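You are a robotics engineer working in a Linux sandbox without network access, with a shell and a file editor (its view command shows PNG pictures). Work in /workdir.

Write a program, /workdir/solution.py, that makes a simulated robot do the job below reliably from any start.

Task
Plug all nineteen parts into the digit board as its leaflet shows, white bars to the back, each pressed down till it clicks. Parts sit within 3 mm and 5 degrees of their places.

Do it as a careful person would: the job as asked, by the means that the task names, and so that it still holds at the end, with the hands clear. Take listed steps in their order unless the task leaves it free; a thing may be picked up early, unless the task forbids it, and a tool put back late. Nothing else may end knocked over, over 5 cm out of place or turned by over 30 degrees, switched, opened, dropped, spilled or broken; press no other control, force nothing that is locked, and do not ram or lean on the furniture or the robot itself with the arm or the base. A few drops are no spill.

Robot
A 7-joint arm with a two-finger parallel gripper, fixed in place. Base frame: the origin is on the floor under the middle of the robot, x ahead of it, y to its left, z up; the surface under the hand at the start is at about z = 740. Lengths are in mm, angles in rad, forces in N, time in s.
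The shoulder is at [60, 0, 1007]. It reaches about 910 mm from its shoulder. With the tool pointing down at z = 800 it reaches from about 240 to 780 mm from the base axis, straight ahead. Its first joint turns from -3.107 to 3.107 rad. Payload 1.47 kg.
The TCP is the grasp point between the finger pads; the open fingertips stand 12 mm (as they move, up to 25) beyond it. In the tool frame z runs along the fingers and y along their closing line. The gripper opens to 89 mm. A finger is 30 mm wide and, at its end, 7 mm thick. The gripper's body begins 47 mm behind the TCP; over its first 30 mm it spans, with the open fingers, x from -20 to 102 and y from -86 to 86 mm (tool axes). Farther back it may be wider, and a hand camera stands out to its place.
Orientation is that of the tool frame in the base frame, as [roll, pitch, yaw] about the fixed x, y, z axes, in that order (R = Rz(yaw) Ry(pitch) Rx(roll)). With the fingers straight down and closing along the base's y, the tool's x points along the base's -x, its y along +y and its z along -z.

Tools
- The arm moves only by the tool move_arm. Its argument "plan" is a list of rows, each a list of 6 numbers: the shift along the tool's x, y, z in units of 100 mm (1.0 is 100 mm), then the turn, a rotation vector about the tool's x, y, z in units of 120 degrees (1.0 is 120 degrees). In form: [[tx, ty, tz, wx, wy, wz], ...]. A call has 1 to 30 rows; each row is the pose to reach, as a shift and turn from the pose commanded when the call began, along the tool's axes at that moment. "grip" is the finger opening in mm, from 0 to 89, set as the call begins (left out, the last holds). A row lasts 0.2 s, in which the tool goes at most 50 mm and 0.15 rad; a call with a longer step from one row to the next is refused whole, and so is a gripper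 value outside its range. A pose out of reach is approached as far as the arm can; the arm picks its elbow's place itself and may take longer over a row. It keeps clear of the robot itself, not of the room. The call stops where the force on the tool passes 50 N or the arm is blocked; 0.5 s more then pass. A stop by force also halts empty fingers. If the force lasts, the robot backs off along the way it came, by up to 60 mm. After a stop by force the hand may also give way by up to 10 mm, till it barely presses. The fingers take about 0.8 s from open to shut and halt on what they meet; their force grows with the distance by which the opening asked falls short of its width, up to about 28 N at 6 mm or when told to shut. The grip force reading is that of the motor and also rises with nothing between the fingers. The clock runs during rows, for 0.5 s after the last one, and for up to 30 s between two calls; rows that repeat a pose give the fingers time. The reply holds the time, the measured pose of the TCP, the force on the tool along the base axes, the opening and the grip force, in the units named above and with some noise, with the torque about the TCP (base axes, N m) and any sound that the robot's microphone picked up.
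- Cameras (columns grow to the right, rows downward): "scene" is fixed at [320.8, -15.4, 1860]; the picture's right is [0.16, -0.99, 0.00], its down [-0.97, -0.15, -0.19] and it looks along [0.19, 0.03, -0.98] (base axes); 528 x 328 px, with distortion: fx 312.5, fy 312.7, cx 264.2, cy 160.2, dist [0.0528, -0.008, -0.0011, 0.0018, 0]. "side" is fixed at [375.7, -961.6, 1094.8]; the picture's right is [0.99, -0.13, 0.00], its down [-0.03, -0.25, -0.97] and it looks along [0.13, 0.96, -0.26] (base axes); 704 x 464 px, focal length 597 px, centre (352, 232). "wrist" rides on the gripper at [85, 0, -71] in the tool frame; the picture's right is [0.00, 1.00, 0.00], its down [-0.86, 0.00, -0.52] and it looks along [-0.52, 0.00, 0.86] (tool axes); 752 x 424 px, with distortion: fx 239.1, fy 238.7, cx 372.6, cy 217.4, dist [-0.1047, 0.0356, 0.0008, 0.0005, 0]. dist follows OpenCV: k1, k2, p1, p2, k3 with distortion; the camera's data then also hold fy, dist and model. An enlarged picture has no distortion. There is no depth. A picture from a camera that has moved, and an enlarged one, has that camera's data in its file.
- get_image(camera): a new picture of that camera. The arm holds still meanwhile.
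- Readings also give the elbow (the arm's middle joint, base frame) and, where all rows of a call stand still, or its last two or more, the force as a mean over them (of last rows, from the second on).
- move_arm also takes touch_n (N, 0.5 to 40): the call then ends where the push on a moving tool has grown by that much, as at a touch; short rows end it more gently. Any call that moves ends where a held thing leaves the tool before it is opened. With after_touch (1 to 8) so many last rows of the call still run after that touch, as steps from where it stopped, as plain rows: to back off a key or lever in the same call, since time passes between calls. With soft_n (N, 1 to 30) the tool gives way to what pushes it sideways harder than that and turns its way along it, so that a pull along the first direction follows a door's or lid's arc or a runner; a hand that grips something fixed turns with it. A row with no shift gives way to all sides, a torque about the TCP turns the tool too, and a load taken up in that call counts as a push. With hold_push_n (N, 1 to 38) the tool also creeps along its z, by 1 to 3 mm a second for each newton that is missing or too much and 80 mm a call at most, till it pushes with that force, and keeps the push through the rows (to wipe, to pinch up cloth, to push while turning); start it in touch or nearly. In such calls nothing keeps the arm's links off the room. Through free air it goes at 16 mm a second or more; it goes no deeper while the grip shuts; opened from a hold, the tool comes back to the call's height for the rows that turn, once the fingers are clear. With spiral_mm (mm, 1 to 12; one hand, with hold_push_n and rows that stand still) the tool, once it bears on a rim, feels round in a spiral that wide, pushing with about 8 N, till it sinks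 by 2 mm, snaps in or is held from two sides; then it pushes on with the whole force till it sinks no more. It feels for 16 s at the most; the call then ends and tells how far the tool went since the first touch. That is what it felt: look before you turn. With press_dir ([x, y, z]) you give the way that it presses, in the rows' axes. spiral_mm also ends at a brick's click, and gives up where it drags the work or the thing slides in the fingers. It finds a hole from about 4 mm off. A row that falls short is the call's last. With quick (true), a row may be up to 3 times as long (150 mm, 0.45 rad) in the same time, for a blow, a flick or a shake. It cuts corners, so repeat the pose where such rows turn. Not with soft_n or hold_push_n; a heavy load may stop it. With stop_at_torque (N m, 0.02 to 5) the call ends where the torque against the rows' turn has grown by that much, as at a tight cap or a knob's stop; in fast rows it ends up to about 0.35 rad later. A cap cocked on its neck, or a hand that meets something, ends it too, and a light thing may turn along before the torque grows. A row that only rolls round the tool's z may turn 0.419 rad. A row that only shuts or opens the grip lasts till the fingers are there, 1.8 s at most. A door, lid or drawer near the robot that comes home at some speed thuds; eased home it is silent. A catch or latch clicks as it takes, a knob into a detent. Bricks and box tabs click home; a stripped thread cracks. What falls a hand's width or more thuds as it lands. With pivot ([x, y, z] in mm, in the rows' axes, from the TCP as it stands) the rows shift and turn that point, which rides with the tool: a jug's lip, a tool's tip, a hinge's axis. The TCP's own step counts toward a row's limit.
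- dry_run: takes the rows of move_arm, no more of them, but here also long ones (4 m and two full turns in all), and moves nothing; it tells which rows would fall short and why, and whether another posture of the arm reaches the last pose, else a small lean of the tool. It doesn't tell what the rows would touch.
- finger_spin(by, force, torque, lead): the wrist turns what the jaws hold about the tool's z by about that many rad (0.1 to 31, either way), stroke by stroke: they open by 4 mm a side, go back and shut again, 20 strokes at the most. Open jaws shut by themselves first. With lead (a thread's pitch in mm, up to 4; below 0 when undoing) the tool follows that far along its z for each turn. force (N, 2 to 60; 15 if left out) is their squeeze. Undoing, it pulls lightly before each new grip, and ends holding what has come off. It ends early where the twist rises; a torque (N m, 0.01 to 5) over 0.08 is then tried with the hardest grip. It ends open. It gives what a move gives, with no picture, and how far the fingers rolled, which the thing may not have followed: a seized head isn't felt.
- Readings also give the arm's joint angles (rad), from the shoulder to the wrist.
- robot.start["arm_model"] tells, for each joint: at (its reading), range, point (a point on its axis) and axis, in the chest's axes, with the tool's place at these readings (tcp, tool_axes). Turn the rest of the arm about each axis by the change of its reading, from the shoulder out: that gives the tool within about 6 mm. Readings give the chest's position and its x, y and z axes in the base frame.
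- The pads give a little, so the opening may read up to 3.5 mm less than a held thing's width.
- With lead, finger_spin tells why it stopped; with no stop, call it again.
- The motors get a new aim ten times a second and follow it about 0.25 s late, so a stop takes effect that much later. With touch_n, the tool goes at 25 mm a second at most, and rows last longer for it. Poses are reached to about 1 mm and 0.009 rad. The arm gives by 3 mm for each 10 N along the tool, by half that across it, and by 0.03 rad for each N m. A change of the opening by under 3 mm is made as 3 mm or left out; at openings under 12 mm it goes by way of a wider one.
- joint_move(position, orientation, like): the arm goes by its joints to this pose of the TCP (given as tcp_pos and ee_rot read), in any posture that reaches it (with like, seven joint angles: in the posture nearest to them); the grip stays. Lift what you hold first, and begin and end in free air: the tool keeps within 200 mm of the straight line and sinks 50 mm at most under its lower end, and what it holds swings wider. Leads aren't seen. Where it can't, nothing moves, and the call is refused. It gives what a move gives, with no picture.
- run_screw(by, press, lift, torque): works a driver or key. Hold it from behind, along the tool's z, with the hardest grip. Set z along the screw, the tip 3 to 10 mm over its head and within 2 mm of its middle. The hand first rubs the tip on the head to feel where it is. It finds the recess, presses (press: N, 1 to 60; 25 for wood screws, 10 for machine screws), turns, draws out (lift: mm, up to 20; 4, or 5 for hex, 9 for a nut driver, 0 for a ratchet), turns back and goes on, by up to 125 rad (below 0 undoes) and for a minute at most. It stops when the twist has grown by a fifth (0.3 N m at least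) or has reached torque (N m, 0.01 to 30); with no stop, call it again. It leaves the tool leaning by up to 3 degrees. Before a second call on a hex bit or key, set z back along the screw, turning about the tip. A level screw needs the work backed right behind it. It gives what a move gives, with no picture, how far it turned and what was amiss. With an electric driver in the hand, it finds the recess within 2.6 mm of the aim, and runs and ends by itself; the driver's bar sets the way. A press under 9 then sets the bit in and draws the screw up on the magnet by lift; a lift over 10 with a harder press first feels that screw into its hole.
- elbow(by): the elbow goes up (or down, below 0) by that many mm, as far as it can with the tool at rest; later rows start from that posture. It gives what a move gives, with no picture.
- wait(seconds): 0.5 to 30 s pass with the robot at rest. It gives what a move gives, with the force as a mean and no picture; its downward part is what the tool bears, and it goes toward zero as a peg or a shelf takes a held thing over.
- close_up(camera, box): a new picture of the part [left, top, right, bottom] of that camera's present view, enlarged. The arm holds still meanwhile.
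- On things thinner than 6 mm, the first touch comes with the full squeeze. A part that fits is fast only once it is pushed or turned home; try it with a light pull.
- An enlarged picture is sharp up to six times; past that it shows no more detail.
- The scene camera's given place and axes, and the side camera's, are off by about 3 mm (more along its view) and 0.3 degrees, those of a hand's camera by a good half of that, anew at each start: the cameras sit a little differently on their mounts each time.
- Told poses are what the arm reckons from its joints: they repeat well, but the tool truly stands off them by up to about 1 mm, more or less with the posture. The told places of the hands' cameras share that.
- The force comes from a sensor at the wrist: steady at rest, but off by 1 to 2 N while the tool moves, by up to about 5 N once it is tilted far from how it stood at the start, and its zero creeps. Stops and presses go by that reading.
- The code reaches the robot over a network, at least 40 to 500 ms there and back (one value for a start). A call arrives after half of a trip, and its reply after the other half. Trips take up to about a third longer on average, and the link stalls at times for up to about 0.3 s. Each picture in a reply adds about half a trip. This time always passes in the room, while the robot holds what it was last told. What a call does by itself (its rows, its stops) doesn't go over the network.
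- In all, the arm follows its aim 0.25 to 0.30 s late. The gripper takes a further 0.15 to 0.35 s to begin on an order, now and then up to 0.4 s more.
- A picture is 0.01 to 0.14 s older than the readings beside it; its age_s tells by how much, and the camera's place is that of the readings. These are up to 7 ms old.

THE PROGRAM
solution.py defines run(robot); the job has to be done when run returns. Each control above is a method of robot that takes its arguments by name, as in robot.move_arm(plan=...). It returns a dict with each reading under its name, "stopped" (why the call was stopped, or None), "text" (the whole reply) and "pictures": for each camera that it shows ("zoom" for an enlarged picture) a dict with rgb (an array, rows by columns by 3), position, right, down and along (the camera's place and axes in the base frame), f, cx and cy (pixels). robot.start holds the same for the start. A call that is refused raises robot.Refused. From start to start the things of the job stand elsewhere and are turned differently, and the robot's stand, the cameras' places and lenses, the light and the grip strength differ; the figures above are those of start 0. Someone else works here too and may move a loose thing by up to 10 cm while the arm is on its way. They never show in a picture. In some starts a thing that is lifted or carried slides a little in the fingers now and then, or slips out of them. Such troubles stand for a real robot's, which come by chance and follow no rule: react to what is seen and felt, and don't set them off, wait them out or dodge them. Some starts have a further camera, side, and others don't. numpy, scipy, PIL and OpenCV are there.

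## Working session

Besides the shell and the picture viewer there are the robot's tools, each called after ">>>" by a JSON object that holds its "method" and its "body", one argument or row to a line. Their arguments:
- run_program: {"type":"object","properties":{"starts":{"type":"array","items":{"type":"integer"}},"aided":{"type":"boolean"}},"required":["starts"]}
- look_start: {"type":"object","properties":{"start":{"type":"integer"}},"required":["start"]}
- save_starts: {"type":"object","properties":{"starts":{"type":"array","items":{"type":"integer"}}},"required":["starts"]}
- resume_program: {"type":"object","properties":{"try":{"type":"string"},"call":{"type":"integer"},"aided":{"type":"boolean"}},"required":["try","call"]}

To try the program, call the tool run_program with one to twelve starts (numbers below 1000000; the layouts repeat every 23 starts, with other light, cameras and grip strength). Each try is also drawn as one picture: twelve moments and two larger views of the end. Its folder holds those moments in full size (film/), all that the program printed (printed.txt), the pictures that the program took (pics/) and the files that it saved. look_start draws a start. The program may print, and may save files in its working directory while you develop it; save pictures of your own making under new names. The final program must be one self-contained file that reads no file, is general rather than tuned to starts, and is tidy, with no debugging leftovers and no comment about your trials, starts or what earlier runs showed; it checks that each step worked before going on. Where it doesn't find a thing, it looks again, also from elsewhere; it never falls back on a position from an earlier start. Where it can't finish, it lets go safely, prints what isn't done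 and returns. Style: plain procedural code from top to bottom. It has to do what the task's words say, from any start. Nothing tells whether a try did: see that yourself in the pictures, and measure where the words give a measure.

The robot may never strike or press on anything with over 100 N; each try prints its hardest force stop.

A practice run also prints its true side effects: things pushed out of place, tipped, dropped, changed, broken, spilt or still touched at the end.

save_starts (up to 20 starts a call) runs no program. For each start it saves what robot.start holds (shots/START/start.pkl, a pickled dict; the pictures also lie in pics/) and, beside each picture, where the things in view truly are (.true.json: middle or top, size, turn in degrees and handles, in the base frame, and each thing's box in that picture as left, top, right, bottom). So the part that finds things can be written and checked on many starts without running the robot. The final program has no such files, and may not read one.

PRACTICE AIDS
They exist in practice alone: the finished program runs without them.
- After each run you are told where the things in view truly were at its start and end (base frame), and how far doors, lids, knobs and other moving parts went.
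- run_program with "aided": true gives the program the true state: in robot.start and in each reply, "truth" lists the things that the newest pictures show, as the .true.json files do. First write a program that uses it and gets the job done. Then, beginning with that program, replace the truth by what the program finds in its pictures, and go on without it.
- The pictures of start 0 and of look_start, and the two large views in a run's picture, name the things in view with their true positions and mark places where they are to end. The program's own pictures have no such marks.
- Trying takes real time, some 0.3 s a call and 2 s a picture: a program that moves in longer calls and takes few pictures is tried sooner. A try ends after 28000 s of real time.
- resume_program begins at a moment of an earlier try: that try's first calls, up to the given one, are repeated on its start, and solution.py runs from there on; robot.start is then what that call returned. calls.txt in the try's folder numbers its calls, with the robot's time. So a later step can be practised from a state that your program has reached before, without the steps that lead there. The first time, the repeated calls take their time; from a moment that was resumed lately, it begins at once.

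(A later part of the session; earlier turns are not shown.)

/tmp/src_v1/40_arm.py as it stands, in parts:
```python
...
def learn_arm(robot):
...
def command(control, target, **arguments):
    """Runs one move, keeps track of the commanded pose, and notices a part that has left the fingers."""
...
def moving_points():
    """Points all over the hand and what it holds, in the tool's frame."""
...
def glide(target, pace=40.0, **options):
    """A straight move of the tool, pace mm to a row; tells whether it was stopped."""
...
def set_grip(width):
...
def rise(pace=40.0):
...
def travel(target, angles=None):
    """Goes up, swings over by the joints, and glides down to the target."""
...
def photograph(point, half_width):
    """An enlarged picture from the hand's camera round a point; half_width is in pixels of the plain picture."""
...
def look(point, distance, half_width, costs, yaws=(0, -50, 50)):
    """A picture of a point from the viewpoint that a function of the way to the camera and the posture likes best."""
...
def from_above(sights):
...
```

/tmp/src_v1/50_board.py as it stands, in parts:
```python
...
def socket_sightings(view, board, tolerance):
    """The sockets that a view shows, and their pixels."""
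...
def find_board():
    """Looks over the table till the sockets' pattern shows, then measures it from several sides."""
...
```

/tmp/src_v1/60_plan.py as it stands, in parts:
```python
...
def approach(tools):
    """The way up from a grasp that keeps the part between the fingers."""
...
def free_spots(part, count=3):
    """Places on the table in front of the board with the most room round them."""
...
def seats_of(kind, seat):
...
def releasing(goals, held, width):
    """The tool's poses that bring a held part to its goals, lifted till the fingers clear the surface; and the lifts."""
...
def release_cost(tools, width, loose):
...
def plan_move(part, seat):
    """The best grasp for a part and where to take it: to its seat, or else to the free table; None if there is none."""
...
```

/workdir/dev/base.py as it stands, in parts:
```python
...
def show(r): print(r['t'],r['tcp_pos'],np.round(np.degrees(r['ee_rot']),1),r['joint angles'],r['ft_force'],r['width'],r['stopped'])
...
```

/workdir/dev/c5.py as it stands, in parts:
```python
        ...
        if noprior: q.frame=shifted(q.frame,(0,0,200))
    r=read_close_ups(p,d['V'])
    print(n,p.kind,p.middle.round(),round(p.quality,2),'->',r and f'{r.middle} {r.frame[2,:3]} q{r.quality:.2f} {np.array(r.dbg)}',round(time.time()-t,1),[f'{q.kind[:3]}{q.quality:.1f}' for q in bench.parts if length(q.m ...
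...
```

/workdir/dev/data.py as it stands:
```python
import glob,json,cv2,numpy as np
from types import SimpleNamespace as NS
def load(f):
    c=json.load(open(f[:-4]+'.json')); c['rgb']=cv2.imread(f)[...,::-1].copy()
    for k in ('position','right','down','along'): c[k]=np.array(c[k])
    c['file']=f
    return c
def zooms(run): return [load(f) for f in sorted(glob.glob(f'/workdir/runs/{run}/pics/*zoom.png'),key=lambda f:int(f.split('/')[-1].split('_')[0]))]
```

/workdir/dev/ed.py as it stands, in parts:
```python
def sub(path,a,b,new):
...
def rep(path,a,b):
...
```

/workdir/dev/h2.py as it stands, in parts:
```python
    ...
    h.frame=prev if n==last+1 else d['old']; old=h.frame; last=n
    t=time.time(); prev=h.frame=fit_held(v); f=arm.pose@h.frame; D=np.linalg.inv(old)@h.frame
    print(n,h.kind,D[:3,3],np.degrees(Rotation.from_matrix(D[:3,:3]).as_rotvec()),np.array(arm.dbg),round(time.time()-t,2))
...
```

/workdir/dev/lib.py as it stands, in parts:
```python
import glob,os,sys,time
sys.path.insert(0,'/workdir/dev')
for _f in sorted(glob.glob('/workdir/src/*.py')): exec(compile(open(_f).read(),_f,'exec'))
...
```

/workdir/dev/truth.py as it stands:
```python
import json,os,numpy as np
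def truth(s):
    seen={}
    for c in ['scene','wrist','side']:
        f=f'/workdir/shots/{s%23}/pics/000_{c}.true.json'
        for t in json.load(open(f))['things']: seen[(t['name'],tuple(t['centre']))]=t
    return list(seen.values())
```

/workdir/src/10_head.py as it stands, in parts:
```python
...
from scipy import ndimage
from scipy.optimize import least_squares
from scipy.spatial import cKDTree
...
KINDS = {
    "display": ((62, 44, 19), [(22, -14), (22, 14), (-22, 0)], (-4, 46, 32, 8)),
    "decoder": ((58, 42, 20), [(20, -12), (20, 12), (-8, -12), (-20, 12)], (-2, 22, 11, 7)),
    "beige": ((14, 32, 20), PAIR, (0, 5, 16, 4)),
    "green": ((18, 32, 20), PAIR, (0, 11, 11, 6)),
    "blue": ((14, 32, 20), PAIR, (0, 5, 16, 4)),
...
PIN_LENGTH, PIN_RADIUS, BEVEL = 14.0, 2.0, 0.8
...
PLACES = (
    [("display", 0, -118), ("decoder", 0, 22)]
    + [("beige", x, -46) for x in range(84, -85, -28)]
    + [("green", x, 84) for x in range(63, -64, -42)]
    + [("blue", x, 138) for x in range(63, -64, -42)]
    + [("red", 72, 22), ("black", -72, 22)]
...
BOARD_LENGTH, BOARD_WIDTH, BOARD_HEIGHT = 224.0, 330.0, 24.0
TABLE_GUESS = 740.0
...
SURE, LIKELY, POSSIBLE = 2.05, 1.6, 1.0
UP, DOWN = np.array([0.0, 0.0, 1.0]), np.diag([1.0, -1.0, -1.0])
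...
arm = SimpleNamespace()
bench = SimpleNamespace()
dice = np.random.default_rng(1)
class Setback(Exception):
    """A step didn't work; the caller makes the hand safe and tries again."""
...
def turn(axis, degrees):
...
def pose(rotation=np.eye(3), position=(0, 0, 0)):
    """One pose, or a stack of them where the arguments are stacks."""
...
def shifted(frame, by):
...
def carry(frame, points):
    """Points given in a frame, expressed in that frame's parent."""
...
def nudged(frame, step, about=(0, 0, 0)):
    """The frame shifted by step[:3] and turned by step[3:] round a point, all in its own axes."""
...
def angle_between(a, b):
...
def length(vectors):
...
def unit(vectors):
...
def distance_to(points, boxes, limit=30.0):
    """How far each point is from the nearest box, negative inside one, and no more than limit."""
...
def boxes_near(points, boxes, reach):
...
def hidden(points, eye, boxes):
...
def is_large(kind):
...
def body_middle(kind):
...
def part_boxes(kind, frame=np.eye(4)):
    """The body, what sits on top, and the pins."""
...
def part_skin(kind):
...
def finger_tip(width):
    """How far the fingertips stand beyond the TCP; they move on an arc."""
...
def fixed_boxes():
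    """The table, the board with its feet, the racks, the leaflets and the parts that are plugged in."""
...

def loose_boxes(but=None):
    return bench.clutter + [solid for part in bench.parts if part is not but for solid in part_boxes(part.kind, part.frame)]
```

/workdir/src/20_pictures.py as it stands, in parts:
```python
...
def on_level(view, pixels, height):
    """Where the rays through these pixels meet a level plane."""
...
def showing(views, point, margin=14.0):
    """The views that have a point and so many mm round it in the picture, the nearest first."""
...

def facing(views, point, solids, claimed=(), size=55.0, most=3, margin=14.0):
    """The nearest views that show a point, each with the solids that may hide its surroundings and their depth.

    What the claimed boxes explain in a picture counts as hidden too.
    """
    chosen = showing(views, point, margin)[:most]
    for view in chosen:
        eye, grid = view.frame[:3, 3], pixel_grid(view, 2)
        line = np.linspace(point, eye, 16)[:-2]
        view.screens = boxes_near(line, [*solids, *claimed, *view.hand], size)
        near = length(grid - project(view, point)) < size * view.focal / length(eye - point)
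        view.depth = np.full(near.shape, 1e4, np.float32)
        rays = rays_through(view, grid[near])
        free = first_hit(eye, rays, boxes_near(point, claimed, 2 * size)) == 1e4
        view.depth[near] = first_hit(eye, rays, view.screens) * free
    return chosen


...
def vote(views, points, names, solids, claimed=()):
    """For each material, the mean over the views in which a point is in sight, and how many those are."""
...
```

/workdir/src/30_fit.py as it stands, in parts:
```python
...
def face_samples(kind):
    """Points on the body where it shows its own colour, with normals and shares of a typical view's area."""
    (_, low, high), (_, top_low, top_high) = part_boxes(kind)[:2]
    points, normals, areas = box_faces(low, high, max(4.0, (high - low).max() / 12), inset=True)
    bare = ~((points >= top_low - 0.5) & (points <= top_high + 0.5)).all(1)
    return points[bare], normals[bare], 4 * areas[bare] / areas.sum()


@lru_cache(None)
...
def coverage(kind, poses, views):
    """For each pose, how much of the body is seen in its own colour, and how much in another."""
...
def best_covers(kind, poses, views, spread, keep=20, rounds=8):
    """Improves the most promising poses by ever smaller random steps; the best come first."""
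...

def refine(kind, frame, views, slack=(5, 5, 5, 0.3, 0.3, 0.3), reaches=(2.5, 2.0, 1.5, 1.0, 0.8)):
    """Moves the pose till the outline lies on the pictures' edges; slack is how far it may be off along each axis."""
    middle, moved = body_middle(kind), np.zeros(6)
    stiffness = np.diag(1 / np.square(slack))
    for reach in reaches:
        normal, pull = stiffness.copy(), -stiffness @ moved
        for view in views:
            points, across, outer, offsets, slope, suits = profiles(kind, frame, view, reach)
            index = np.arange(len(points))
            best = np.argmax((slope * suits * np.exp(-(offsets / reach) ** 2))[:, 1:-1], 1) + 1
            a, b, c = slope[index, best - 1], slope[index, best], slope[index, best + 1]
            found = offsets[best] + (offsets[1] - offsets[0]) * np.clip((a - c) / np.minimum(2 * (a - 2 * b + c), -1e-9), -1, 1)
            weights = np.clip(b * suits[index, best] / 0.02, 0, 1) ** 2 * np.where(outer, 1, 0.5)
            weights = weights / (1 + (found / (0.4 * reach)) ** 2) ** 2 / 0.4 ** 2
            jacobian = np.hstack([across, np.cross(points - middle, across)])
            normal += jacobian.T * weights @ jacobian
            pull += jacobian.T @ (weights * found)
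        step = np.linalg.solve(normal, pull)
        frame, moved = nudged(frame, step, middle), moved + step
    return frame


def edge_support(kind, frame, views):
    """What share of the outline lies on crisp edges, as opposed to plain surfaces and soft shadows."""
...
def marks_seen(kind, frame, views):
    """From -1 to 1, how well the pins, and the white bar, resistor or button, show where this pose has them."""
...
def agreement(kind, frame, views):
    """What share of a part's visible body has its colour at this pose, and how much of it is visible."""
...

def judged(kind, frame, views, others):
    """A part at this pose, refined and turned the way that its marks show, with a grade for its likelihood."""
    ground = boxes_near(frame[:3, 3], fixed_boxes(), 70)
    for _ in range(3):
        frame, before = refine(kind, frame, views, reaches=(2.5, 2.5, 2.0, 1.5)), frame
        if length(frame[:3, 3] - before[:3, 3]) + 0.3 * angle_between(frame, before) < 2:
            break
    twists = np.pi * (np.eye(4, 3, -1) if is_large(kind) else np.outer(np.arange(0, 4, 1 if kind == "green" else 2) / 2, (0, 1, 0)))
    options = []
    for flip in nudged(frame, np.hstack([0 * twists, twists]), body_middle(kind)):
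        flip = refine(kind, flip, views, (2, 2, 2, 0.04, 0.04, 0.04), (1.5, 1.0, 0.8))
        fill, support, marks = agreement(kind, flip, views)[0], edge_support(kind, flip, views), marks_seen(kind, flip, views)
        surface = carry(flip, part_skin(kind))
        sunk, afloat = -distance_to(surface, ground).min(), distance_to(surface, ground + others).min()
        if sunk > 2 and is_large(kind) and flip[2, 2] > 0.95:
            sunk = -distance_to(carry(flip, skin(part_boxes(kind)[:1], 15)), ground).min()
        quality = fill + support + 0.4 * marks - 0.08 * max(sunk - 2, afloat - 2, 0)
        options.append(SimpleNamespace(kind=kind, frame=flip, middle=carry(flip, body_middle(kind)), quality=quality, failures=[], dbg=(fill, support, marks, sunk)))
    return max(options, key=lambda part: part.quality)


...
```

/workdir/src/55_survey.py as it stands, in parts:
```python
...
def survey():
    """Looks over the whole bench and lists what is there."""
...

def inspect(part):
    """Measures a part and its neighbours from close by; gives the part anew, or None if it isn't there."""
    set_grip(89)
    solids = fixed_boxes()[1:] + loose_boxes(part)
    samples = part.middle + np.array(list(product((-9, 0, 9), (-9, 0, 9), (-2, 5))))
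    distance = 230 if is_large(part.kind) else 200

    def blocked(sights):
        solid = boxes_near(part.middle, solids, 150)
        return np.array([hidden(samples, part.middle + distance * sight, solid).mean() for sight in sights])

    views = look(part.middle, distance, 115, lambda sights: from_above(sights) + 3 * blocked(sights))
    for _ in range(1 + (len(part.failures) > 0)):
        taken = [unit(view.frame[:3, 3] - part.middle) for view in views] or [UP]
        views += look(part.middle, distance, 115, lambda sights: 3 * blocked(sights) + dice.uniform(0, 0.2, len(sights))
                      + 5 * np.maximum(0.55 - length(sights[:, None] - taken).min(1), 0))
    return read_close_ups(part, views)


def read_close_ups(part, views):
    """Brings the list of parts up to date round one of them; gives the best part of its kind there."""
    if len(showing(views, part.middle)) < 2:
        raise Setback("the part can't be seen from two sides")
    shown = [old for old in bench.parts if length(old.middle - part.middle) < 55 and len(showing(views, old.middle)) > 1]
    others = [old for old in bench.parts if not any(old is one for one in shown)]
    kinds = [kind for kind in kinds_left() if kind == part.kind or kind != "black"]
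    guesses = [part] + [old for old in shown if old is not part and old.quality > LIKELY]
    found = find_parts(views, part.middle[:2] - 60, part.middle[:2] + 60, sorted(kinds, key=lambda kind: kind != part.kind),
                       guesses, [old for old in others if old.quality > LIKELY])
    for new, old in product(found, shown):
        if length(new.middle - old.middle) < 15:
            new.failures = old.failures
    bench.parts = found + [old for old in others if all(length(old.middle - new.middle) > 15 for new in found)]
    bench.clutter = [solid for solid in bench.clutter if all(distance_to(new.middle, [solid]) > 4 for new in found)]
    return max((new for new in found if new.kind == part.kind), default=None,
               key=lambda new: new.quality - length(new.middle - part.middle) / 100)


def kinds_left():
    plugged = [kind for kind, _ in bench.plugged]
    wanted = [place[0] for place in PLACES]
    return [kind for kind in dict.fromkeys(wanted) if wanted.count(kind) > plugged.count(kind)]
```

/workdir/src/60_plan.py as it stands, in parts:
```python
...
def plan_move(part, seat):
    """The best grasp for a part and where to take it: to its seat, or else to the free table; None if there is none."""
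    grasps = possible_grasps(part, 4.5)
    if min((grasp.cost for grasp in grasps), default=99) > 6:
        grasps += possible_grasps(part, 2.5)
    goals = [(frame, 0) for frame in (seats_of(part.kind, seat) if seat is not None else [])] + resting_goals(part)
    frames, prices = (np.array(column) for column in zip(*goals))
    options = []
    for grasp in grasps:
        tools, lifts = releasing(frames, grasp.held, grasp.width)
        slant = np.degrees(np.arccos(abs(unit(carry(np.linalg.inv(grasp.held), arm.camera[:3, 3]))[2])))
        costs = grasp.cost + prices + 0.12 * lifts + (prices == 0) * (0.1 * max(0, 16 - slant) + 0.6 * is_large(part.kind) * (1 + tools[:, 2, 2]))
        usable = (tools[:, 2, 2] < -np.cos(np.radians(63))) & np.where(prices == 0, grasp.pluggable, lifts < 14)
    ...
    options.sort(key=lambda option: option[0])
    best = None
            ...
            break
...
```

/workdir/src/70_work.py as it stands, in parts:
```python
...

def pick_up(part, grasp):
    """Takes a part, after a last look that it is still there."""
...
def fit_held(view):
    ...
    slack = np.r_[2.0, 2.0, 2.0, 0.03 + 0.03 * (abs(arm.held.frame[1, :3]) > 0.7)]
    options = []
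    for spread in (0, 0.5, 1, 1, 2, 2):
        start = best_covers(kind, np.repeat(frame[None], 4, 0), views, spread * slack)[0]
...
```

View /tmp/o.png

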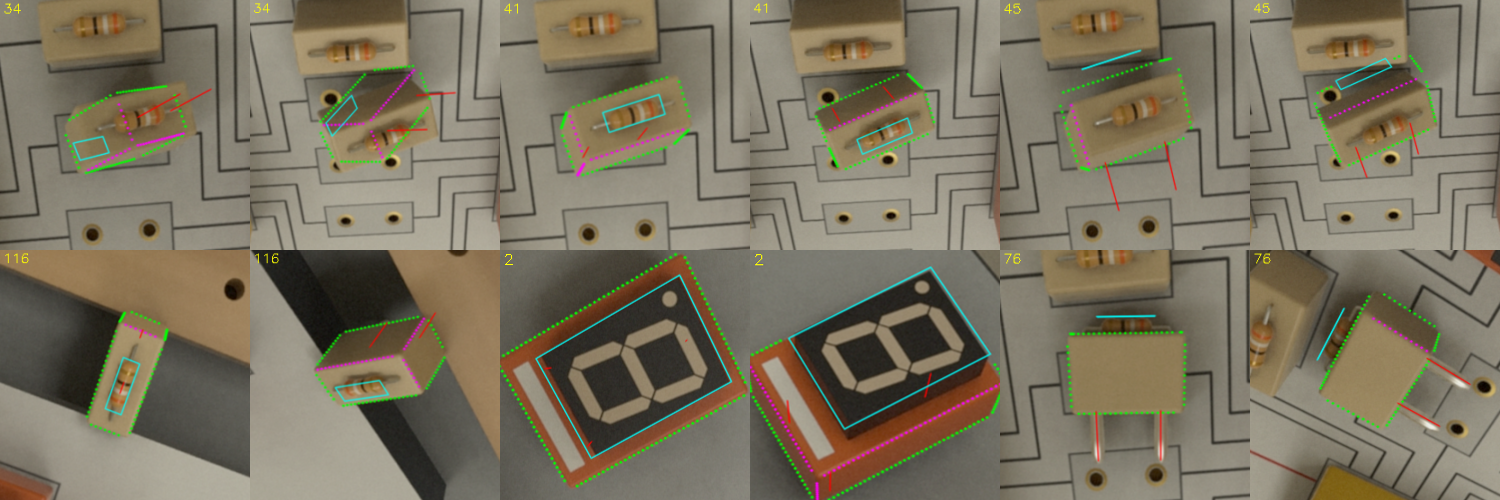

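```bash
cd /workdir && cat > /tmp/e3.py <<'EOF'
import sys; sys.path.insert(0,'/workdir/dev')
from ed import *
rep('20_pictures.py','''size=55.0, most=3, margin''','''size=55.0, most=4, margin''')
rep('30_fit.py','''    bare = ~((points >= top_low - 0.5) & (points <= top_high + 0.5)).all(1)
''','''    bare = ~((points >= top_low - 0.5) & (points <= top_high + 0.5)).all(1)
    if is_large(kind):
        bare &= (normals[:, 2] < 1) | (points[:, 0] < high[0] - 8)
''')
sub('30_fit.py','def refine','    for reach in reaches',r'''def refine(kind, frame, views, slack=(5, 5, 5, 0.3, 0.3, 0.3), reaches=(2.5, 2.0, 1.5, 1.0, 0.8)):
    """Moves the pose till the outline lies on the pictures' edges.

    slack tells how far it may be off: along and about each of its axes, or as a covariance matrix.
    """
    middle, moved = body_middle(kind), np.zeros(6)
    stiffness = np.linalg.inv(slack if np.ndim(slack) == 2 else np.diag(np.square(slack)))
''')
rep('30_fit.py','''b * suits[index, best] / 0.02, 0, 1) ** 2''','''b * suits[index, best] / 0.03, 0, 1) ** 2''')
sub('30_fit.py','def judged',None,r'''def graded(kind, frame, views, others):
    """A part at this pose, with a grade for how well it suits the pictures and rests on what is there."""
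    ground = boxes_near(frame[:3, 3], fixed_boxes(), 70)
    surface = carry(frame, part_skin(kind))
    solid = surface[part_skin(kind)[:, 2] >= 0] if frame[2, 2] > 0.85 else surface
    sunk, afloat = -distance_to(solid, ground).min(), distance_to(surface, ground + others).min()
    fill, support, marks = agreement(kind, frame, views)[0], edge_support(kind, frame, views), marks_seen(kind, frame, views)
    quality = fill + support + 0.4 * marks - 0.08 * max(sunk - 2, afloat - 2, 0)
    return SimpleNamespace(kind=kind, frame=frame, middle=carry(frame, body_middle(kind)), quality=quality, failures=[], dbg=(fill, support, marks, sunk))


def laid_flat(kind, frame, views):
    """The nearest pose with a face level, resting on the table or the board if it is about to."""
    axis = np.sign(frame[2, :3]) * (abs(frame[2, :3]) == abs(frame[2, :3]).max())
    frame = nudged(frame, np.r_[0, 0, 0, np.cross(axis, frame[2, :3])], body_middle(kind))
    gap = min(bench.table + np.array([0, BOARD_HEIGHT]) - carry(frame, part_skin(kind))[:, 2].min(), key=abs)
    rests = abs(gap) < 2.5
    slack = np.r_[np.where(rests * axis, 0.01, 2), np.where(axis, 0.05, 1e-4)]
    return refine(kind, shifted(frame, rests * gap * UP), views, slack, (1.0, 0.8))


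def judged(kind, frame, views, others):
    """The part that a rough pose leads to, once refined and turned the way that its marks show."""
    for _ in range(3):
        frame, before = refine(kind, frame, views, reaches=(2.5, 2.5, 2.0, 1.5)), frame
        if length(frame[:3, 3] - before[:3, 3]) + 0.3 * angle_between(frame, before) < 2:
            break
    twists = np.pi * (np.eye(4, 3, -1) if is_large(kind) else np.outer(np.arange(0, 4, 1 if kind == "green" else 2) / 2, (0, 1, 0)))
    flips = [refine(kind, flip, views, (2, 2, 2, 0.04, 0.04, 0.04), (1.5, 1.0, 0.8))
             for flip in nudged(frame, np.hstack([0 * twists, twists]), body_middle(kind))]
    part = max((graded(kind, flip, views, others) for flip in flips), key=lambda part: part.quality)
    if abs(part.frame[2, :3]).max() > np.cos(np.radians(5)):
        flat = graded(kind, laid_flat(kind, part.frame, views), views, others)
        if flat.quality > part.quality - 0.06:
            return flat
    return part


def rough_poses(kind, seed, views):
    """Poses at which a part near a point covers its colour in the views: a flat one, then any others."""
    sight = unit(sum(unit(view.frame[:3, 3] - seed) for view in views))
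    spread = np.repeat([4.0 if is_large(kind) else 2.0, 0.12], 3)

    def scattered(rotations):
        heights = dice.uniform(bench.table + 5, max(seed[2], bench.table + 22) + 8, len(rotations))
        middles = seed + np.outer((heights - seed[2]) / sight[2], sight) + dice.normal(size=(len(heights), 3)) * spread[:3]
        return pose(rotations, middles - rotations @ body_middle(kind))

    resting = np.eye(3) if is_large(kind) else turn("y", 90)
    flat = scattered(turn("z", np.arange(0.0, 360, 1)) @ resting)
    yield best_covers(kind, flat, views, spread * (1, 1, 1, *abs(resting[2])), keep=6)[0]
    anyhow = best_covers(kind, scattered(Rotation.random(1000, random_state=dice).as_matrix()), views, spread, keep=36)
    distinct = []
    for frame in best_covers(kind, anyhow, views, spread / 2, keep=20):
        if all(abs(frame[:3, :3].T @ other[:3, :3]).trace() < 2.93 for other in distinct):
            distinct.append(frame)
            yield frame


def fit_part(kind, seed, views, others, guess=None):
    """The likeliest part near a point; the search ends early where the answer is clear either way."""
    options = [] if guess is None else [judged(kind, guess, views, others)]
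    poses = rough_poses(kind, seed, views)
    for hopeless in (-9, -9, 0.6, 0.9, 1.0, 1.1, 1.1):
        best = max((part.quality for part in options), default=0)
        frame = next(poses, None) if hopeless < best < SURE else None
        if frame is None:
            break
        options.append(judged(kind, frame, views, others))
    return max(options, key=lambda part: part.quality)


def seeds_of(kind, points, share):
    """The middles of the lumps of a part's size in a grid of votes, the clearest first."""
    size = 13 if is_large(kind) else 4
    level = ndimage.uniform_filter(share, (size, size, 1))
    level -= 0.5 * ndimage.uniform_filter(share, (size + 16, size + 16, 1)) + 0.01 * np.arange(share.shape[2])
    peaks = (level == ndimage.maximum_filter(level, (size + 1, size + 1, 11))) & (level > (0.12 if is_large(kind) else 0.25))
    return points[peaks][np.argsort(-level[peaks])][:8 + 2 * sum(kind == place[0] for place in PLACES)]


def find_parts(views, low, high, kinds, guesses, others):
    """The parts of these kinds that the views show between two corners, trying the guesses first.

    The others are known parts, which are not looked for.
    """
    parts, doubtful = [], []

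    def claimed():
        known = bench.plugged + [(part.kind, part.frame) for part in others + parts]
        return [solid for kind, frame in known for solid in part_boxes(kind, frame)[:2]]

    def consider(kind, seed, guess=None):
        near = facing(views, seed, fixed_boxes(), claimed()) if distance_to(seed, claimed()) > 3 else []
        if len(near) > 1:
            part = fit_part(kind, seed, near, claimed(), guess)
            if part.quality > POSSIBLE and distance_to(part.middle, claimed()) > 3:
                (parts if part.quality > LIKELY else doubtful).append(part)

    for old in guesses:
        consider(old.kind, old.middle, old.frame)
    axes = np.arange(low[0], high[0], 4.0), np.arange(low[1], high[1], 4.0), bench.table + np.array([7, 14, 22, 31, 42, 54])
    points = np.stack(np.meshgrid(*axes, indexing="ij"), -1)
    shares, counts = vote(views, points, kinds, fixed_boxes()[1:], claimed())
    for kind, share in zip(kinds, shares * (counts > 1)):
        for seed in seeds_of(kind, points, share):
            consider(kind, seed)
    for part in sorted(doubtful, key=lambda part: -part.quality):
        if distance_to(part.middle, claimed()) > 5:
            parts.append(part)
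    return parts
''')
sub('55_survey.py','def inspect','def read_close_ups',r'''def inspect(part):
    """Measures a part and its neighbours from close by, from two to four sides; gives it anew, or None if it isn't there."""
    set_grip(89)
    point, distance = part.middle, 230 if is_large(part.kind) else 200
    solids = boxes_near(point, fixed_boxes()[1:] + loose_boxes(part), 150)
    samples = point + np.array(list(product((-9, 0, 9), (-9, 0, 9), (-2, 5))))
    views, failures = [], part.failures

    def costs(sights):
        blocked = np.array([hidden(samples, point + distance * sight, solids).mean() for sight in sights])
        if not views:
            return 3 * blocked + from_above(sights)
        apart = length(sights[:, None] - [unit(view.frame[:3, 3] - point) for view in views]).min(1)
        return 3 * blocked + 5 * np.maximum(0.55 - apart, 0) + dice.uniform(0, 0.2, len(sights))

    for _ in range(4):
        views += look(point, distance, 160 if is_large(part.kind) else 130, costs)
        if len(views) > 1:
            part = read_close_ups(part, point, views)
            if part is None or part.quality > SURE:
                break
    if len(views) < 2:
        failures.append(np.eye(4))
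        raise Setback("the part can't be seen from two sides")
    if part:
        part.failures = failures
    return part


''')
sub('55_survey.py','def read_close_ups','def kinds_left',r'''def read_close_ups(part, point, views):
    """Brings the list of parts up to date round the point that the views aim at; gives the best one of a part's kind."""
    shown = [old for old in bench.parts if old is part or (length(old.middle - point) < 55 and len(showing(views, old.middle)) > 1)]
    others = [old for old in bench.parts if not any(old is one for one in shown)]
    kinds = [part.kind] + [kind for kind in kinds_left() if kind not in (part.kind, "black")]
    guesses = [part] + [old for old in shown if old is not part and old.quality > LIKELY]
    found = find_parts(views, point[:2] - 60, point[:2] + 60, kinds, guesses, [old for old in others if old.quality > LIKELY])
    for new, old in product(found, shown):
        if length(new.middle - old.middle) < 15:
            new.failures = old.failures
    bench.parts = found + [old for old in others if all(length(old.middle - new.middle) > 15 for new in found)]
    bench.clutter = [solid for solid in bench.clutter if all(distance_to(new.middle, [solid]) > 4 for new in found)]
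    return max((new for new in found if new.kind == part.kind and length(new.middle - point) < 40), default=None,
               key=lambda new: new.quality - length(new.middle - point) / 100)


''')
sub('10_head.py','def loose_boxes',None,r'''def loose_boxes(but=None):
    """The clutter and the loose parts, except for shadows that might be the black link."""
    parts = [part for part in bench.parts if part is not but and (part.kind != "black" or part.quality > LIKELY)]
    return bench.clutter + [solid for part in parts for solid in part_boxes(part.kind, part.frame)]
''')
sub('70_work.py','def pick_up',None,r'''def forget(part):
    bench.parts = [other for other in bench.parts if other is not part]


def pick_up(part, grasp):
    """Takes a part, after a last look that it is still there."""
    part.failures.append(grasp.tool)
    set_grip(grasp.opening)
    travel(shifted(grasp.tool, 30 * approach(grasp.tool)), grasp.angles)
    views = facing([photograph(part.middle, 125)], part.middle, fixed_boxes() + loose_boxes(part), margin=0)
    fill, visible = agreement(part.kind, part.frame, views) if views else (1, 0)
    if visible > 0.3 and fill < (0.3 if part.kind == "black" else 0.55):
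        raise Setback("the part isn't where it was")
    glide(grasp.tool, 4, touch_n=4)
    if length(arm.pose[:3, 3] - grasp.tool[:3, 3]) > 3:
        raise Setback("the fingers met something on the way down")
    set_grip(grasp.width - 9)
    if abs(arm.width - grasp.width) > 3:
        set_grip(max(grasp.opening, arm.width + 6))
        raise Setback("the fingers didn't close on the part as planned")
    arm.held = SimpleNamespace(kind=part.kind, width=arm.width, failures=part.failures,
                               frame=grasp.held + np.outer([1, 0, 1, 0], [0, 0, 0, 1]) * (np.linalg.inv(arm.pose) @ part.frame - grasp.held))
    forget(part)
    rise(12)


def fit_held(view):
    """How the held part sits between the pads, and a grade for that.

    One picture tells little of distance and tilt, so these change only where nothing else fits.
    """
    kind, frame = arm.held.kind, arm.pose @ arm.held.frame
    view.hand = []
    views = facing([view], carry(frame, body_middle(kind)), [], margin=-30)
    sight = unit(carry(np.linalg.inv(frame), view.frame[:3, 3]) - body_middle(kind))
    along, closing = np.outer(sight, sight), np.outer(arm.held.frame[1, :3], arm.held.frame[1, :3])
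    across = np.eye(3) - along
    firm = block_diag(9 * across + 0.03 * along, 1e-4 * along + 2e-6 * across)
    loose = block_diag(9 * across + 0.5 * along, 1e-3 * (along + closing) + 2e-5 * across)
    options = []
    for slack, handicap, scatter in ((firm, 0, 0), (firm, 0, 1), (firm, 0, 2), (firm, 0, 3), *[(loose, 0.25, 3)] * 6):
        steps = dice.multivariate_normal(np.zeros(6), slack * scatter ** 2, 60)
        starts = nudged(frame, steps * (1, 1, 1, 0.5, 0.5, 0.5) * np.linspace(0.1, 1, 60)[:, None], body_middle(kind))
        fit = refine(kind, starts[np.subtract(*coverage(kind, starts, views)).argmax()], views, slack, (3, 2.5, 2, 1.5, 1, 0.8))
        moved = length(carry(fit, body_middle(kind)) - carry(frame, body_middle(kind)))
        options.append((edge_support(kind, fit, views) + agreement(kind, fit, views)[0] - 0.02 * moved - handicap, fit))
        if options[-1][0] > 1.45:
            break
    quality, fit = max(options, key=lambda option: option[0])
    arm.dbg = [round(o[0], 2) for o in options]
    return np.linalg.inv(arm.pose) @ fit, quality


def measure_held():
    """Measures the held part's pose anew; gives the picture."""
    held = arm.held
    view = photograph(carry(arm.pose @ held.frame, body_middle(held.kind)), 170 if is_large(held.kind) else 115)
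    frame, quality = fit_held(view)
    if quality > 0.8:
        held.frame = frame
    return view


def socket_error(view):
    """How far the sockets in a picture are from where the board's pose has them."""
    sockets, pixels = socket_sightings(view, bench.board, 2.5)
    errors = on_level(view, pixels, bench.board[2, 3]) - carry(bench.board, sockets)
    return np.median(errors, 0) if len(errors) > 1 else np.zeros(3)


def let_go():
    """Opens the fingers and draws them back along the part's sides."""
    arm.held = None
    set_grip(arm.width + 10)
    glide(shifted(arm.aim, 32 * approach(arm.aim)), 10)


def is_over(frame, seat, tolerance):
    """Whether a part stands upright over its seat, with the pins at least part way in."""
    return (length(frame[:2, 3] - seat[:2, 3]) < tolerance and angle_between(frame, seat) < 3 * tolerance
            and frame[2, 3] - seat[2, 3] < PIN_LENGTH - 3)


def insert(seat):
    """Brings the held part's pins into their sockets and lets go; they slide most of the way in by themselves."""
    held, hover = arm.held, (PIN_LENGTH + 7) * UP
    travel(shifted(seat, hover + 20 * UP) @ np.linalg.inv(held.frame))
    for offset in ((0, 0), (0, 0), (2, 0), (-2, 0)):
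        goal = shifted(seat, socket_error(measure_held()) + bench.board[:3, :2] @ offset)
        tools, lifts = releasing(goal[None], held.frame, round(held.width))
        if lifts[0] > 10.5 or not release_cost(tools, round(held.width), [])[0] < 20:
            raise Setback("the part sits too badly in the fingers")
        above = shifted(goal, hover) @ np.linalg.inv(held.frame)
        if glide(above, 5, touch_n=5):
            bench.stale = True
            raise Setback("something is in the way on the board")
        glide(shifted(tools[0], max(0, 3 - lifts[0]) * UP), 2.5, touch_n=6)
        if is_over(arm.pose @ held.frame, goal, 3):
            measure_held()
            if is_over(arm.pose @ held.frame, goal, 2.2):
                let_go()
                return
        glide(above, 7)
    raise Setback("the pins don't find the sockets")


def stands_at(kind, seat, views):
    """Whether the views show a part upright over its seat."""
    views = facing(views, carry(seat, body_middle(kind)), fixed_boxes(), margin=0)
    if not views:
        return False
    frames = shifted(seat, np.outer(range(1, 10, 2), UP))
    frame = refine(kind, frames[np.subtract(*coverage(kind, frames, views)).argmax()], views, (1, 1, 0.3, 0.005, 0.005, 0.02))
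    arm.dbg = [edge_support(kind, frame, views), agreement(kind, frame, views)[0], *(frame - seat)[:3, 3]]
    return is_over(frame, seat, 3) and edge_support(kind, frame, views) + agreement(kind, frame, views)[0] > 1.0


def press_home(kind, seat):
    """Presses a part down with the fingertips, on either side of its resistor, button or chip, till it clicks."""
    top = KINDS[kind][0][2] + (KINDS[kind][2][3] if kind == "display" else 0)
    seated = seat @ pose(DOWN, (0, 0, top + finger_tip(18)))
    rise()
    set_grip(18)
    travel(shifted(seated, 15 * UP))
    glide(shifted(seated, -4 * UP), 2, touch_n=2.5)
    home = False
    for force in (25, 34) if -2 < arm.pose[2, 3] - seated[2, 3] < 11 else ():
        reply = command(arm.robot.move_arm, arm.aim, plan=[[0.0] * 6] * 8, hold_push_n=force, soft_n=3)
        arm.aim, height = arm.pose, arm.pose[2, 3] - seated[2, 3]
        clicked = any(sound in reply["text"] for sound in ("snap", "click"))
        print("   press", force, round(height, 2), reply["ft_force"], reply["width"], clicked)
        home = abs(height) < (2 if clicked else 0.7 * (force > 30))
        if home:
            break
    glide(shifted(seated, 30 * UP), 20, touch_n=30)
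    if not home:
        bench.stale = True
        raise Setback("the part didn't click home")


def set_down():
    """Lowers the held part till it touches the table, lets go, and notes where it lies."""
    held = arm.held
    drop = carry(arm.aim, moving_points())[:, 2].min() - bench.table
    glide(shifted(arm.aim, -drop * UP), 3, touch_n=3)
    frame = arm.pose @ held.frame
    let_go()
    bench.parts.append(SimpleNamespace(kind=held.kind, frame=frame, middle=carry(frame, body_middle(held.kind)),
                                       quality=SURE + 0.1, failures=held.failures))


def lay_down(goal):
    """Puts the held part on the free table."""
    tool = releasing(goal[None], arm.held.frame, round(arm.held.width))[0][0]
    travel(shifted(tool, 14 * UP))
    set_down()


def make_safe():
    """After a setback: sets down whatever is still between the fingers, and lifts the hand clear."""
    for attempt in range(6):
        try:
            rise(20)
            if arm.width < arm.asked + 2.5:
                return
            if not arm.held:
                arm.held = SimpleNamespace(kind="green", width=arm.width, frame=pose(position=(0, 0, 15)), failures=[])
            spot = free_spots(None)[attempt % 3]
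            heading = np.degrees(np.arctan2(*arm.aim[1::-1, 1])) + 90 if attempt % 2 else 0
            travel(pose(turn("z", heading) @ DOWN, spot + 75 * UP))
            set_down()
        except Setback as setback:
            print(f"While clearing the hand: {setback}.")


# ---------------------------------------------------------------- the job

def on_board(part):
    return (abs(carry(np.linalg.inv(bench.board), part.middle)[:2]) < (BOARD_LENGTH / 2 - 5, BOARD_WIDTH / 2 - 5)).all()


def next_part(kind):
    """The part to handle next: one that lies on the board, else the likeliest and nearest of the wanted kind."""
    def rank(part):
        return len(part.failures) / 2 - 3 * on_board(part) - 3 * min(part.quality, SURE) + length(part.middle - arm.pose[:3, 3]) / 600

    strays = [part for part in bench.parts if on_board(part) and part.quality > (LIKELY if part.kind == "black" else 1.3)]
    return min(strays + [part for part in bench.parts if part.kind == kind], default=None, key=rank)


def fill_place(kind, seat):
    """Finds a part of this kind, plugs it in and presses it home; tells whether that worked."""
    surveys = 0
    for _ in range(30):
        try:
            if bench.stale or next_part(kind) is None:
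                surveys += 1
                if surveys > 6:
                    break
                survey()
            candidate = next_part(kind)
            part = candidate and inspect(candidate)
            if part is None or part.quality < LIKELY - 0.1:
                forget(part)
                bench.stale = candidate is None or candidate.quality > SURE - 0.1
                continue
            if part.kind != kind or not any(is_over(part.frame, one, 2) for one in seats_of(kind, seat)):
                plan = plan_move(part, seat if part.kind == kind else None)
                if plan is None:
                    part.failures.append(np.eye(4))
                    raise Setback("no grasp fits")
                pick_up(part, plan.grasp)
                if not plan.plugs:
                    lay_down(plan.goal)
                    continue
                insert(plan.goal)
                if not stands_at(kind, seat, [photograph(seat[:3, 3], 130)]):
                    bench.parts.append(SimpleNamespace(kind=kind, frame=seat, middle=carry(seat, body_middle(kind)),
                                                       quality=SURE, failures=[]))
                    raise Setback("the part doesn't seem to stand in its sockets")
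            forget(part)
            press_home(kind, seat)
            bench.plugged.append((kind, seat))
            return True
        except Setback as setback:
            print(f"Trying again with the {kind} part: {setback}.")
            make_safe()
    return False


def run(robot):
    vars(bench).update(table=TABLE_GUESS, leaflets=[], racks=[], plugged=[], parts=[], clutter=[], stale=True)
    learn_arm(robot)
    if not find_board():
        print("Not done: the digit board wasn't found, so nothing is plugged in.")
        return
    for kind, x, y in PLACES:
        if not fill_place(kind, bench.board @ pose(position=(x, y, 0))):
            print(f"Not done: the {kind} part at ({x}, {y}) on the board.")
    rise()
''')
rep('10_head.py','from scipy.optimize','from scipy.linalg import block_diag\nfrom scipy.optimize')
rep('60_plan.py','''(0.1 * max(0, 16 - slant) +''','''(0.1 * max(0, 12 - slant) + 0.05 * max(0, slant - 40) +''')
rep('60_plan.py','''    options = []
    for grasp in grasps:''','''    prices = prices + (prices > 0) * dice.uniform(0, 0.01 + max(len(part.failures) - 1, 0), len(prices))
    options = []
    for grasp in grasps:''')
EOF
python3 /tmp/e3.py; sed -i 's/r=read_close_ups(p,d/r=read_close_ups(p,d.get("point",p.middle),d/' dev/c5.py; sed -i 's/prev=h.frame=fit_held(v)/prev=h.frame=fit_held(v)[0]/' dev/h2.py;  OMP_NUM_THREADS=1 python3 dev/c5.py 016_start0 p 34 41 45 48 116 2 76 111 109 13 146 123;  OMP_NUM_THREADS=1 python3 dev/h2.py 016_start0
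```

```text
34 beige [621. -43. 781.] 1.74 -> [619.43 -43.78 784.09] [ 0.15 -0.27  0.95] q1.82 [ 0.88  0.82  0.32 -5.5 ] 1.3 ['bei1.1']
41 beige [620. -44. 782.] 1.72 -> [619.69 -43.79 782.97] [ 0.17 -0.31  0.93] q1.85 [ 0.89  0.8   0.41 -3.76] 1.0 ['bei1.3']
45 beige [620. -43. 782.] 1.7 -> [620.08 -43.69 783.53] [-0.18  0.27  0.95] q1.88 [ 0.89  0.8   0.48 -4.84] 1.4 ['bei1.3']
116 beige [ 548. -173.  767.] 1.68 -> [ 547.48 -172.86  764.93] [ 0.01 -0.26  0.97] q1.94 [0.83 0.92 0.5  0.32] 1.1 []
2 display [ 650. -379.  763.] 2.12 -> [ 650.28 -378.65  763.13] [-0.  0.  1.] q2.08 [  0.81   0.9    0.93 -14.  ] 0.4 []
76 beige [617. -41. 771.] 2.1 -> [617.85 -41.2  770.63] [1. 0. 0.] q2.06 [ 0.94  0.87  0.63 -0.  ] 1.8 ['bei1.4']
111 beige [ 731. -345.  748.] 2.17 -> [ 731.46 -345.15  746.63] [-1.  0.  0.] q2.19 [0.96 0.86 0.91 0.  ] 0.5 []
109 beige [ 727. -146.  751.] 2.25 -> [ 727.03 -146.41  750.07] [-0.99  0.14 -0.09] q2.10 [ 0.93  0.81  0.91 -0.34] 0.9 ['red2.3']
13 beige [394. -85. 746.] 2.12 -> [394.   -85.71 746.63] [ 1.  0. -0.] q2.16 [ 0.96  0.84  0.91 -0.  ] 0.3 []
146 green [356. 165. 749.] 2.24 -> [356.46 165.33 748.63] [-1. -0.  0.] q2.18 [0.97 0.84 0.91 0.  ] 0.4 []
123 beige [ 372. -188.  761.] 3.0 -> [ 361.4  -181.73  755.63] [0. 1. 0.] q2.10 [ 0.89  0.86  0.88 -0.  ] 0.5 []
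4 display [ 1.65 -2.37 -2.3 ] [ 0.06 -0.06  0.1 ] [1.2  1.3  1.33 1.33 1.18 1.15 1.15 1.12 1.23 1.15] 0.19
7 decoder [-0.73  0.69 -0.56] [-0.    0.1   0.35] [1.67] 0.05
12 beige [-1.54 -0.74 -0.51] [-0.01 -0.02  0.02] [1.56] 0.06
22 beige [ 0.38  2.87 -1.54] [-0.02  0.03 -0.12] [1.22 1.29 1.07 1.27 0.66 1.13 1.13 0.94 0.9  0.86] 0.16
23 beige [-0.11 -0.24 -0.57] [0.06 0.03 0.  ] [1.44 1.4  1.48] 0.08
24 beige [-0.19 -1.29  0.85] [0.14 0.01 0.01] [1.42 1.29 1.47] 0.08
25 beige [ 0.13  0.15 -0.62] [-0.18  0.   -0.07] [1.34 1.33 1.22 1.34 0.96 0.83 1.02 1.2  0.93 1.13] 0.15
26 beige [-0.23  0.31  0.3 ] [-0.24  0.   -0.07] [1.4  1.4  1.4  1.4  1.04 1.17 1.23 1.21 1.25 1.22] 0.15
27 beige [-0.08 -0.2   0.12] [-0.07 -0.   -0.01] [1.51] 0.05
28 beige [-0.07 -0.19 -0.15] [-0.03  0.01 -0.  ] [1.37 1.4  1.38 1.37 1.13 1.13 1.15 1.08 1.08 1.13] 0.15
31 beige [ 3.4   1.58 -1.22] [ 1.46 -3.63  6.85] [1.26 1.18 1.13 1.18 1.11 1.26 1.19 1.22 1.05 1.19] 0.16
52 beige [-1.31 -1.17 -0.44] [ 0.08  0.   -0.27] [1.64] 0.06
72 beige [ 0.55  1.1  -0.25] [-0.02  0.01 -0.07] [1.47] 0.05
73 beige [-0.61  0.39  0.15] [-0.04  0.01 -0.11] [1.64] 0.05
74 beige [-7.68  3.25  3.21] [-0.09 -0.15 -0.17] [0.63 0.53 0.6  0.68 0.57 0.27 0.6  0.4  0.35 0.31] 0.16
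78 beige [-0.53 -1.43 -0.26] [ 0.01 -0.01 -0.02] [1.59] 0.05
83 beige [-0.45 -1.63 -0.24] [ 0.07 -0.   -0.19] [1.59] 0.05
95 beige [-2.52  1.57  0.85] [-0.04 -0.   -0.17] [1.3  1.47] 0.06
102 beige [ 0.67  1.21 -0.3 ] [-0.1   0.   -0.25] [1.62] 0.05
103 beige [-0.51  0.16  0.14] [-0.03  0.01 -0.08] [1.6] 0.05
108 beige [-1.05  1.53  0.29] [-0.08  0.01 -0.21] [1.66] 0.05
143 beige [-1.91 -0.98 -0.76] [ 0.08 -0.   -0.21] [1.53] 0.05
148 green [-0.15  1.21  1.52] [0.02 0.   0.  ] [1.39 1.28 1.35 1.31 1.09 1.14 1.14 1.25 1.21 1.  ] 0.14
149 green [-0.16 -0.08  1.55] [-0.32  0.01 -0.02] [1.32 1.23 1.29 1.37 1.1  1.15 1.3  1.06 1.26 1.03] 0.14
150 green [-0.05  1.32 -0.92] [-0.12 -0.02  0.02] [1.42 1.39 1.39 1.43 1.14 1.13 1.08 1.01 1.19 1.17] 0.13
151 green [-0.02 -1.71  0.01] [-0.05  0.03  0.01] [1.37 1.37 1.37 1.38 1.2  1.15 1.14 1.13 1.2  0.95] 0.13
152 green [-0.03  0.15  0.17] [0.24 0.   0.01] [1.44 1.35 1.37 1.4  1.28 1.13 1.15 1.32 1.15 1.13] 0.13
153 green [-0.05 -0.07  0.28] [0.15 0.   0.01] [1.45] 0.04
161 green [ 0.47  1.87 -0.16] [-0.01 -0.01 -0.03] [1.5] 0.04
```

```bash
cd /workdir && cat > dev/h4.py <<'EOF'
from lib import *
run=sys.argv[1]
for f in sorted(glob.glob(f'/workdir/runs/{run}/d*_held.pkl')):
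    d=pickle.load(open(f,'rb')); D=np.linalg.inv(d['pose'])@d['views'][0]['told']
    print(f[-12:],D[:3,3],np.degrees(Rotation.from_matrix(D[:3,:3]).as_euler('xyz')),'tool y',d['pose'][:3,1],'old',d['old'][:3,3])
print(d['error'],np.degrees(Rotation.from_matrix(d['error'][:3,:3]).as_rotvec()))
EOF
python3 dev/h4.py 016_start0
```

```text
004_held.pkl [ 84.38   1.77 -69.85] [-31.27   0.04  89.98] tool y [-0. -1. -0.] old [ 1.65 -0.   27.8 ]
007_held.pkl [ 83.85  -0.58 -71.15] [-31.19  -0.07  90.03] tool y [ 1. -0. -0.] old [-12.5  -0.   24.9]
012_held.pkl [ 84.88   1.56 -71.47] [-31.2   -0.06  90.  ] tool y [-0.01 -1.   -0.  ] old [-2.19  0.   31.29]
022_held.pkl [ 85.3   -2.52 -70.98] [-31.08  -0.05  90.11] tool y [0.01 1.   0.  ] old [-3.26  0.   32.74]
023_held.pkl [ 86.11  -2.27 -71.64] [-30.89  -0.15  90.08] tool y [0. 1. 0.] old [-1.24  0.28 32.66]
024_held.pkl [ 85.4   -1.74 -71.38] [-31.13   0.07  90.  ] tool y [ 0.02  1.   -0.01] old [-1.41  0.09 33.84]
025_held.pkl [ 85.78  -1.63 -71.08] [-31.02  -0.08  90.02] tool y [ 0.01  1.   -0.  ] old [-6.56 -0.74 39.22]
026_held.pkl [ 85.53  -1.96 -71.04] [-31.11  -0.01  90.05] tool y [ 0.01  1.   -0.  ] old [-6.46 -1.17 40.51]
027_held.pkl [ 85.35  -1.54 -70.95] [-31.13  -0.04  89.94] tool y [0.02 1.   0.  ] old [-6.5  -1.48 39.98]
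028_held.pkl [ 85.57  -1.54 -71.34] [-31.05  -0.01  90.05] tool y [ 0.01  1.   -0.  ] old [-5.19 -1.48 36.46]
031_held.pkl [ 84.28   1.56 -71.15] [-31.27   0.12  89.99] tool y [-0. -1.  0.] old [-0.16  0.   32.98]
052_held.pkl [ 84.85   1.32 -71.63] [-31.21   0.02  90.04] tool y [-0. -1. -0.] old [-2.19 -0.   31.29]
072_held.pkl [ 85.1    1.63 -71.74] [-31.23   0.1   90.01] tool y [-0. -1.  0.] old [-5.66 -0.   30.55]
073_held.pkl [ 85.32   1.88 -71.35] [-31.1    0.12  90.01] tool y [ 0. -1. -0.] old [-6.05  0.06 30.41]
074_held.pkl [ 85.04   1.65 -71.37] [-31.13   0.08  90.02] tool y [-0.01 -1.   -0.  ] old [-7.59  0.56 32.91]
078_held.pkl [ 85.07   1.95 -71.51] [-31.3    0.01  90.01] tool y [-0. -1.  0.] old [-4.16 -0.   31.55]
083_held.pkl [ 85.1    1.88 -71.2 ] [-31.19   0.1   90.01] tool y [-0. -1. -0.] old [-4.16  0.   30.55]
095_held.pkl [ 84.68   1.66 -71.58] [-31.17   0.06  90.01] tool y [-0.01 -1.   -0.  ] old [-10.16  -0.    29.55]
102_held.pkl [ 85.03   1.68 -71.6 ] [-31.27  -0.    89.99] tool y [-0. -1. -0.] old [-4.16 -0.   30.55]
103_held.pkl [ 84.96   1.85 -70.79] [-31.23   0.05  89.99] tool y [-0. -1.  0.] old [-4.32  0.43 29.82]
108_held.pkl [ 85.     1.86 -71.37] [-31.22  -0.08  90.01] tool y [-0.01 -1.   -0.  ] old [-5.66 -0.   29.55]
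143_held.pkl [ 84.96   1.74 -71.24] [-31.21   0.14  90.05] tool y [-0. -1. -0.] old [-4.16  0.   30.55]
148_held.pkl [ 85.58  -2.31 -71.36] [-30.94   0.08  89.93] tool y [0.01 1.   0.  ] old [ 8.57  0.   32.62]
149_held.pkl [ 84.88  -1.94 -71.13] [-31.15  -0.07  90.05] tool y [-0.    1.   -0.01] old [-0.08 -0.61 39.52]
150_held.pkl [ 85.68  -1.81 -71.26] [-31.02   0.01  89.98] tool y [-0.    1.   -0.01] old [-1.28 -1.15 39.58]
151_held.pkl [ 85.6   -1.66 -70.86] [-31.08  -0.05  90.01] tool y [ 0.01  1.   -0.01] old [ 0.09 -1.27 39.3 ]
152_held.pkl [ 84.97  -1.85 -70.99] [-31.15  -0.06  89.98] tool y [ 0.01  1.   -0.02] old [ 1.15 -1.44 38.19]
153_held.pkl [ 84.91  -1.68 -71.39] [-31.04  -0.02  90.04] tool y [-0.    1.   -0.02] old [ 1.16 -1.59 37.09]
161_held.pkl [ 84.39   1.79 -71.49] [-31.21   0.04  89.96] tool y [-0. -1. -0.] old [-4.66 -0.   31.98]
[[ 1.   -0.    0.    0.75]
 [ 0.    1.   -0.   -0.04]
 [-0.    0.    1.   -2.94]
 [ 0.    0.    0.    1.  ]] [0.06 0.02 0.15]
```

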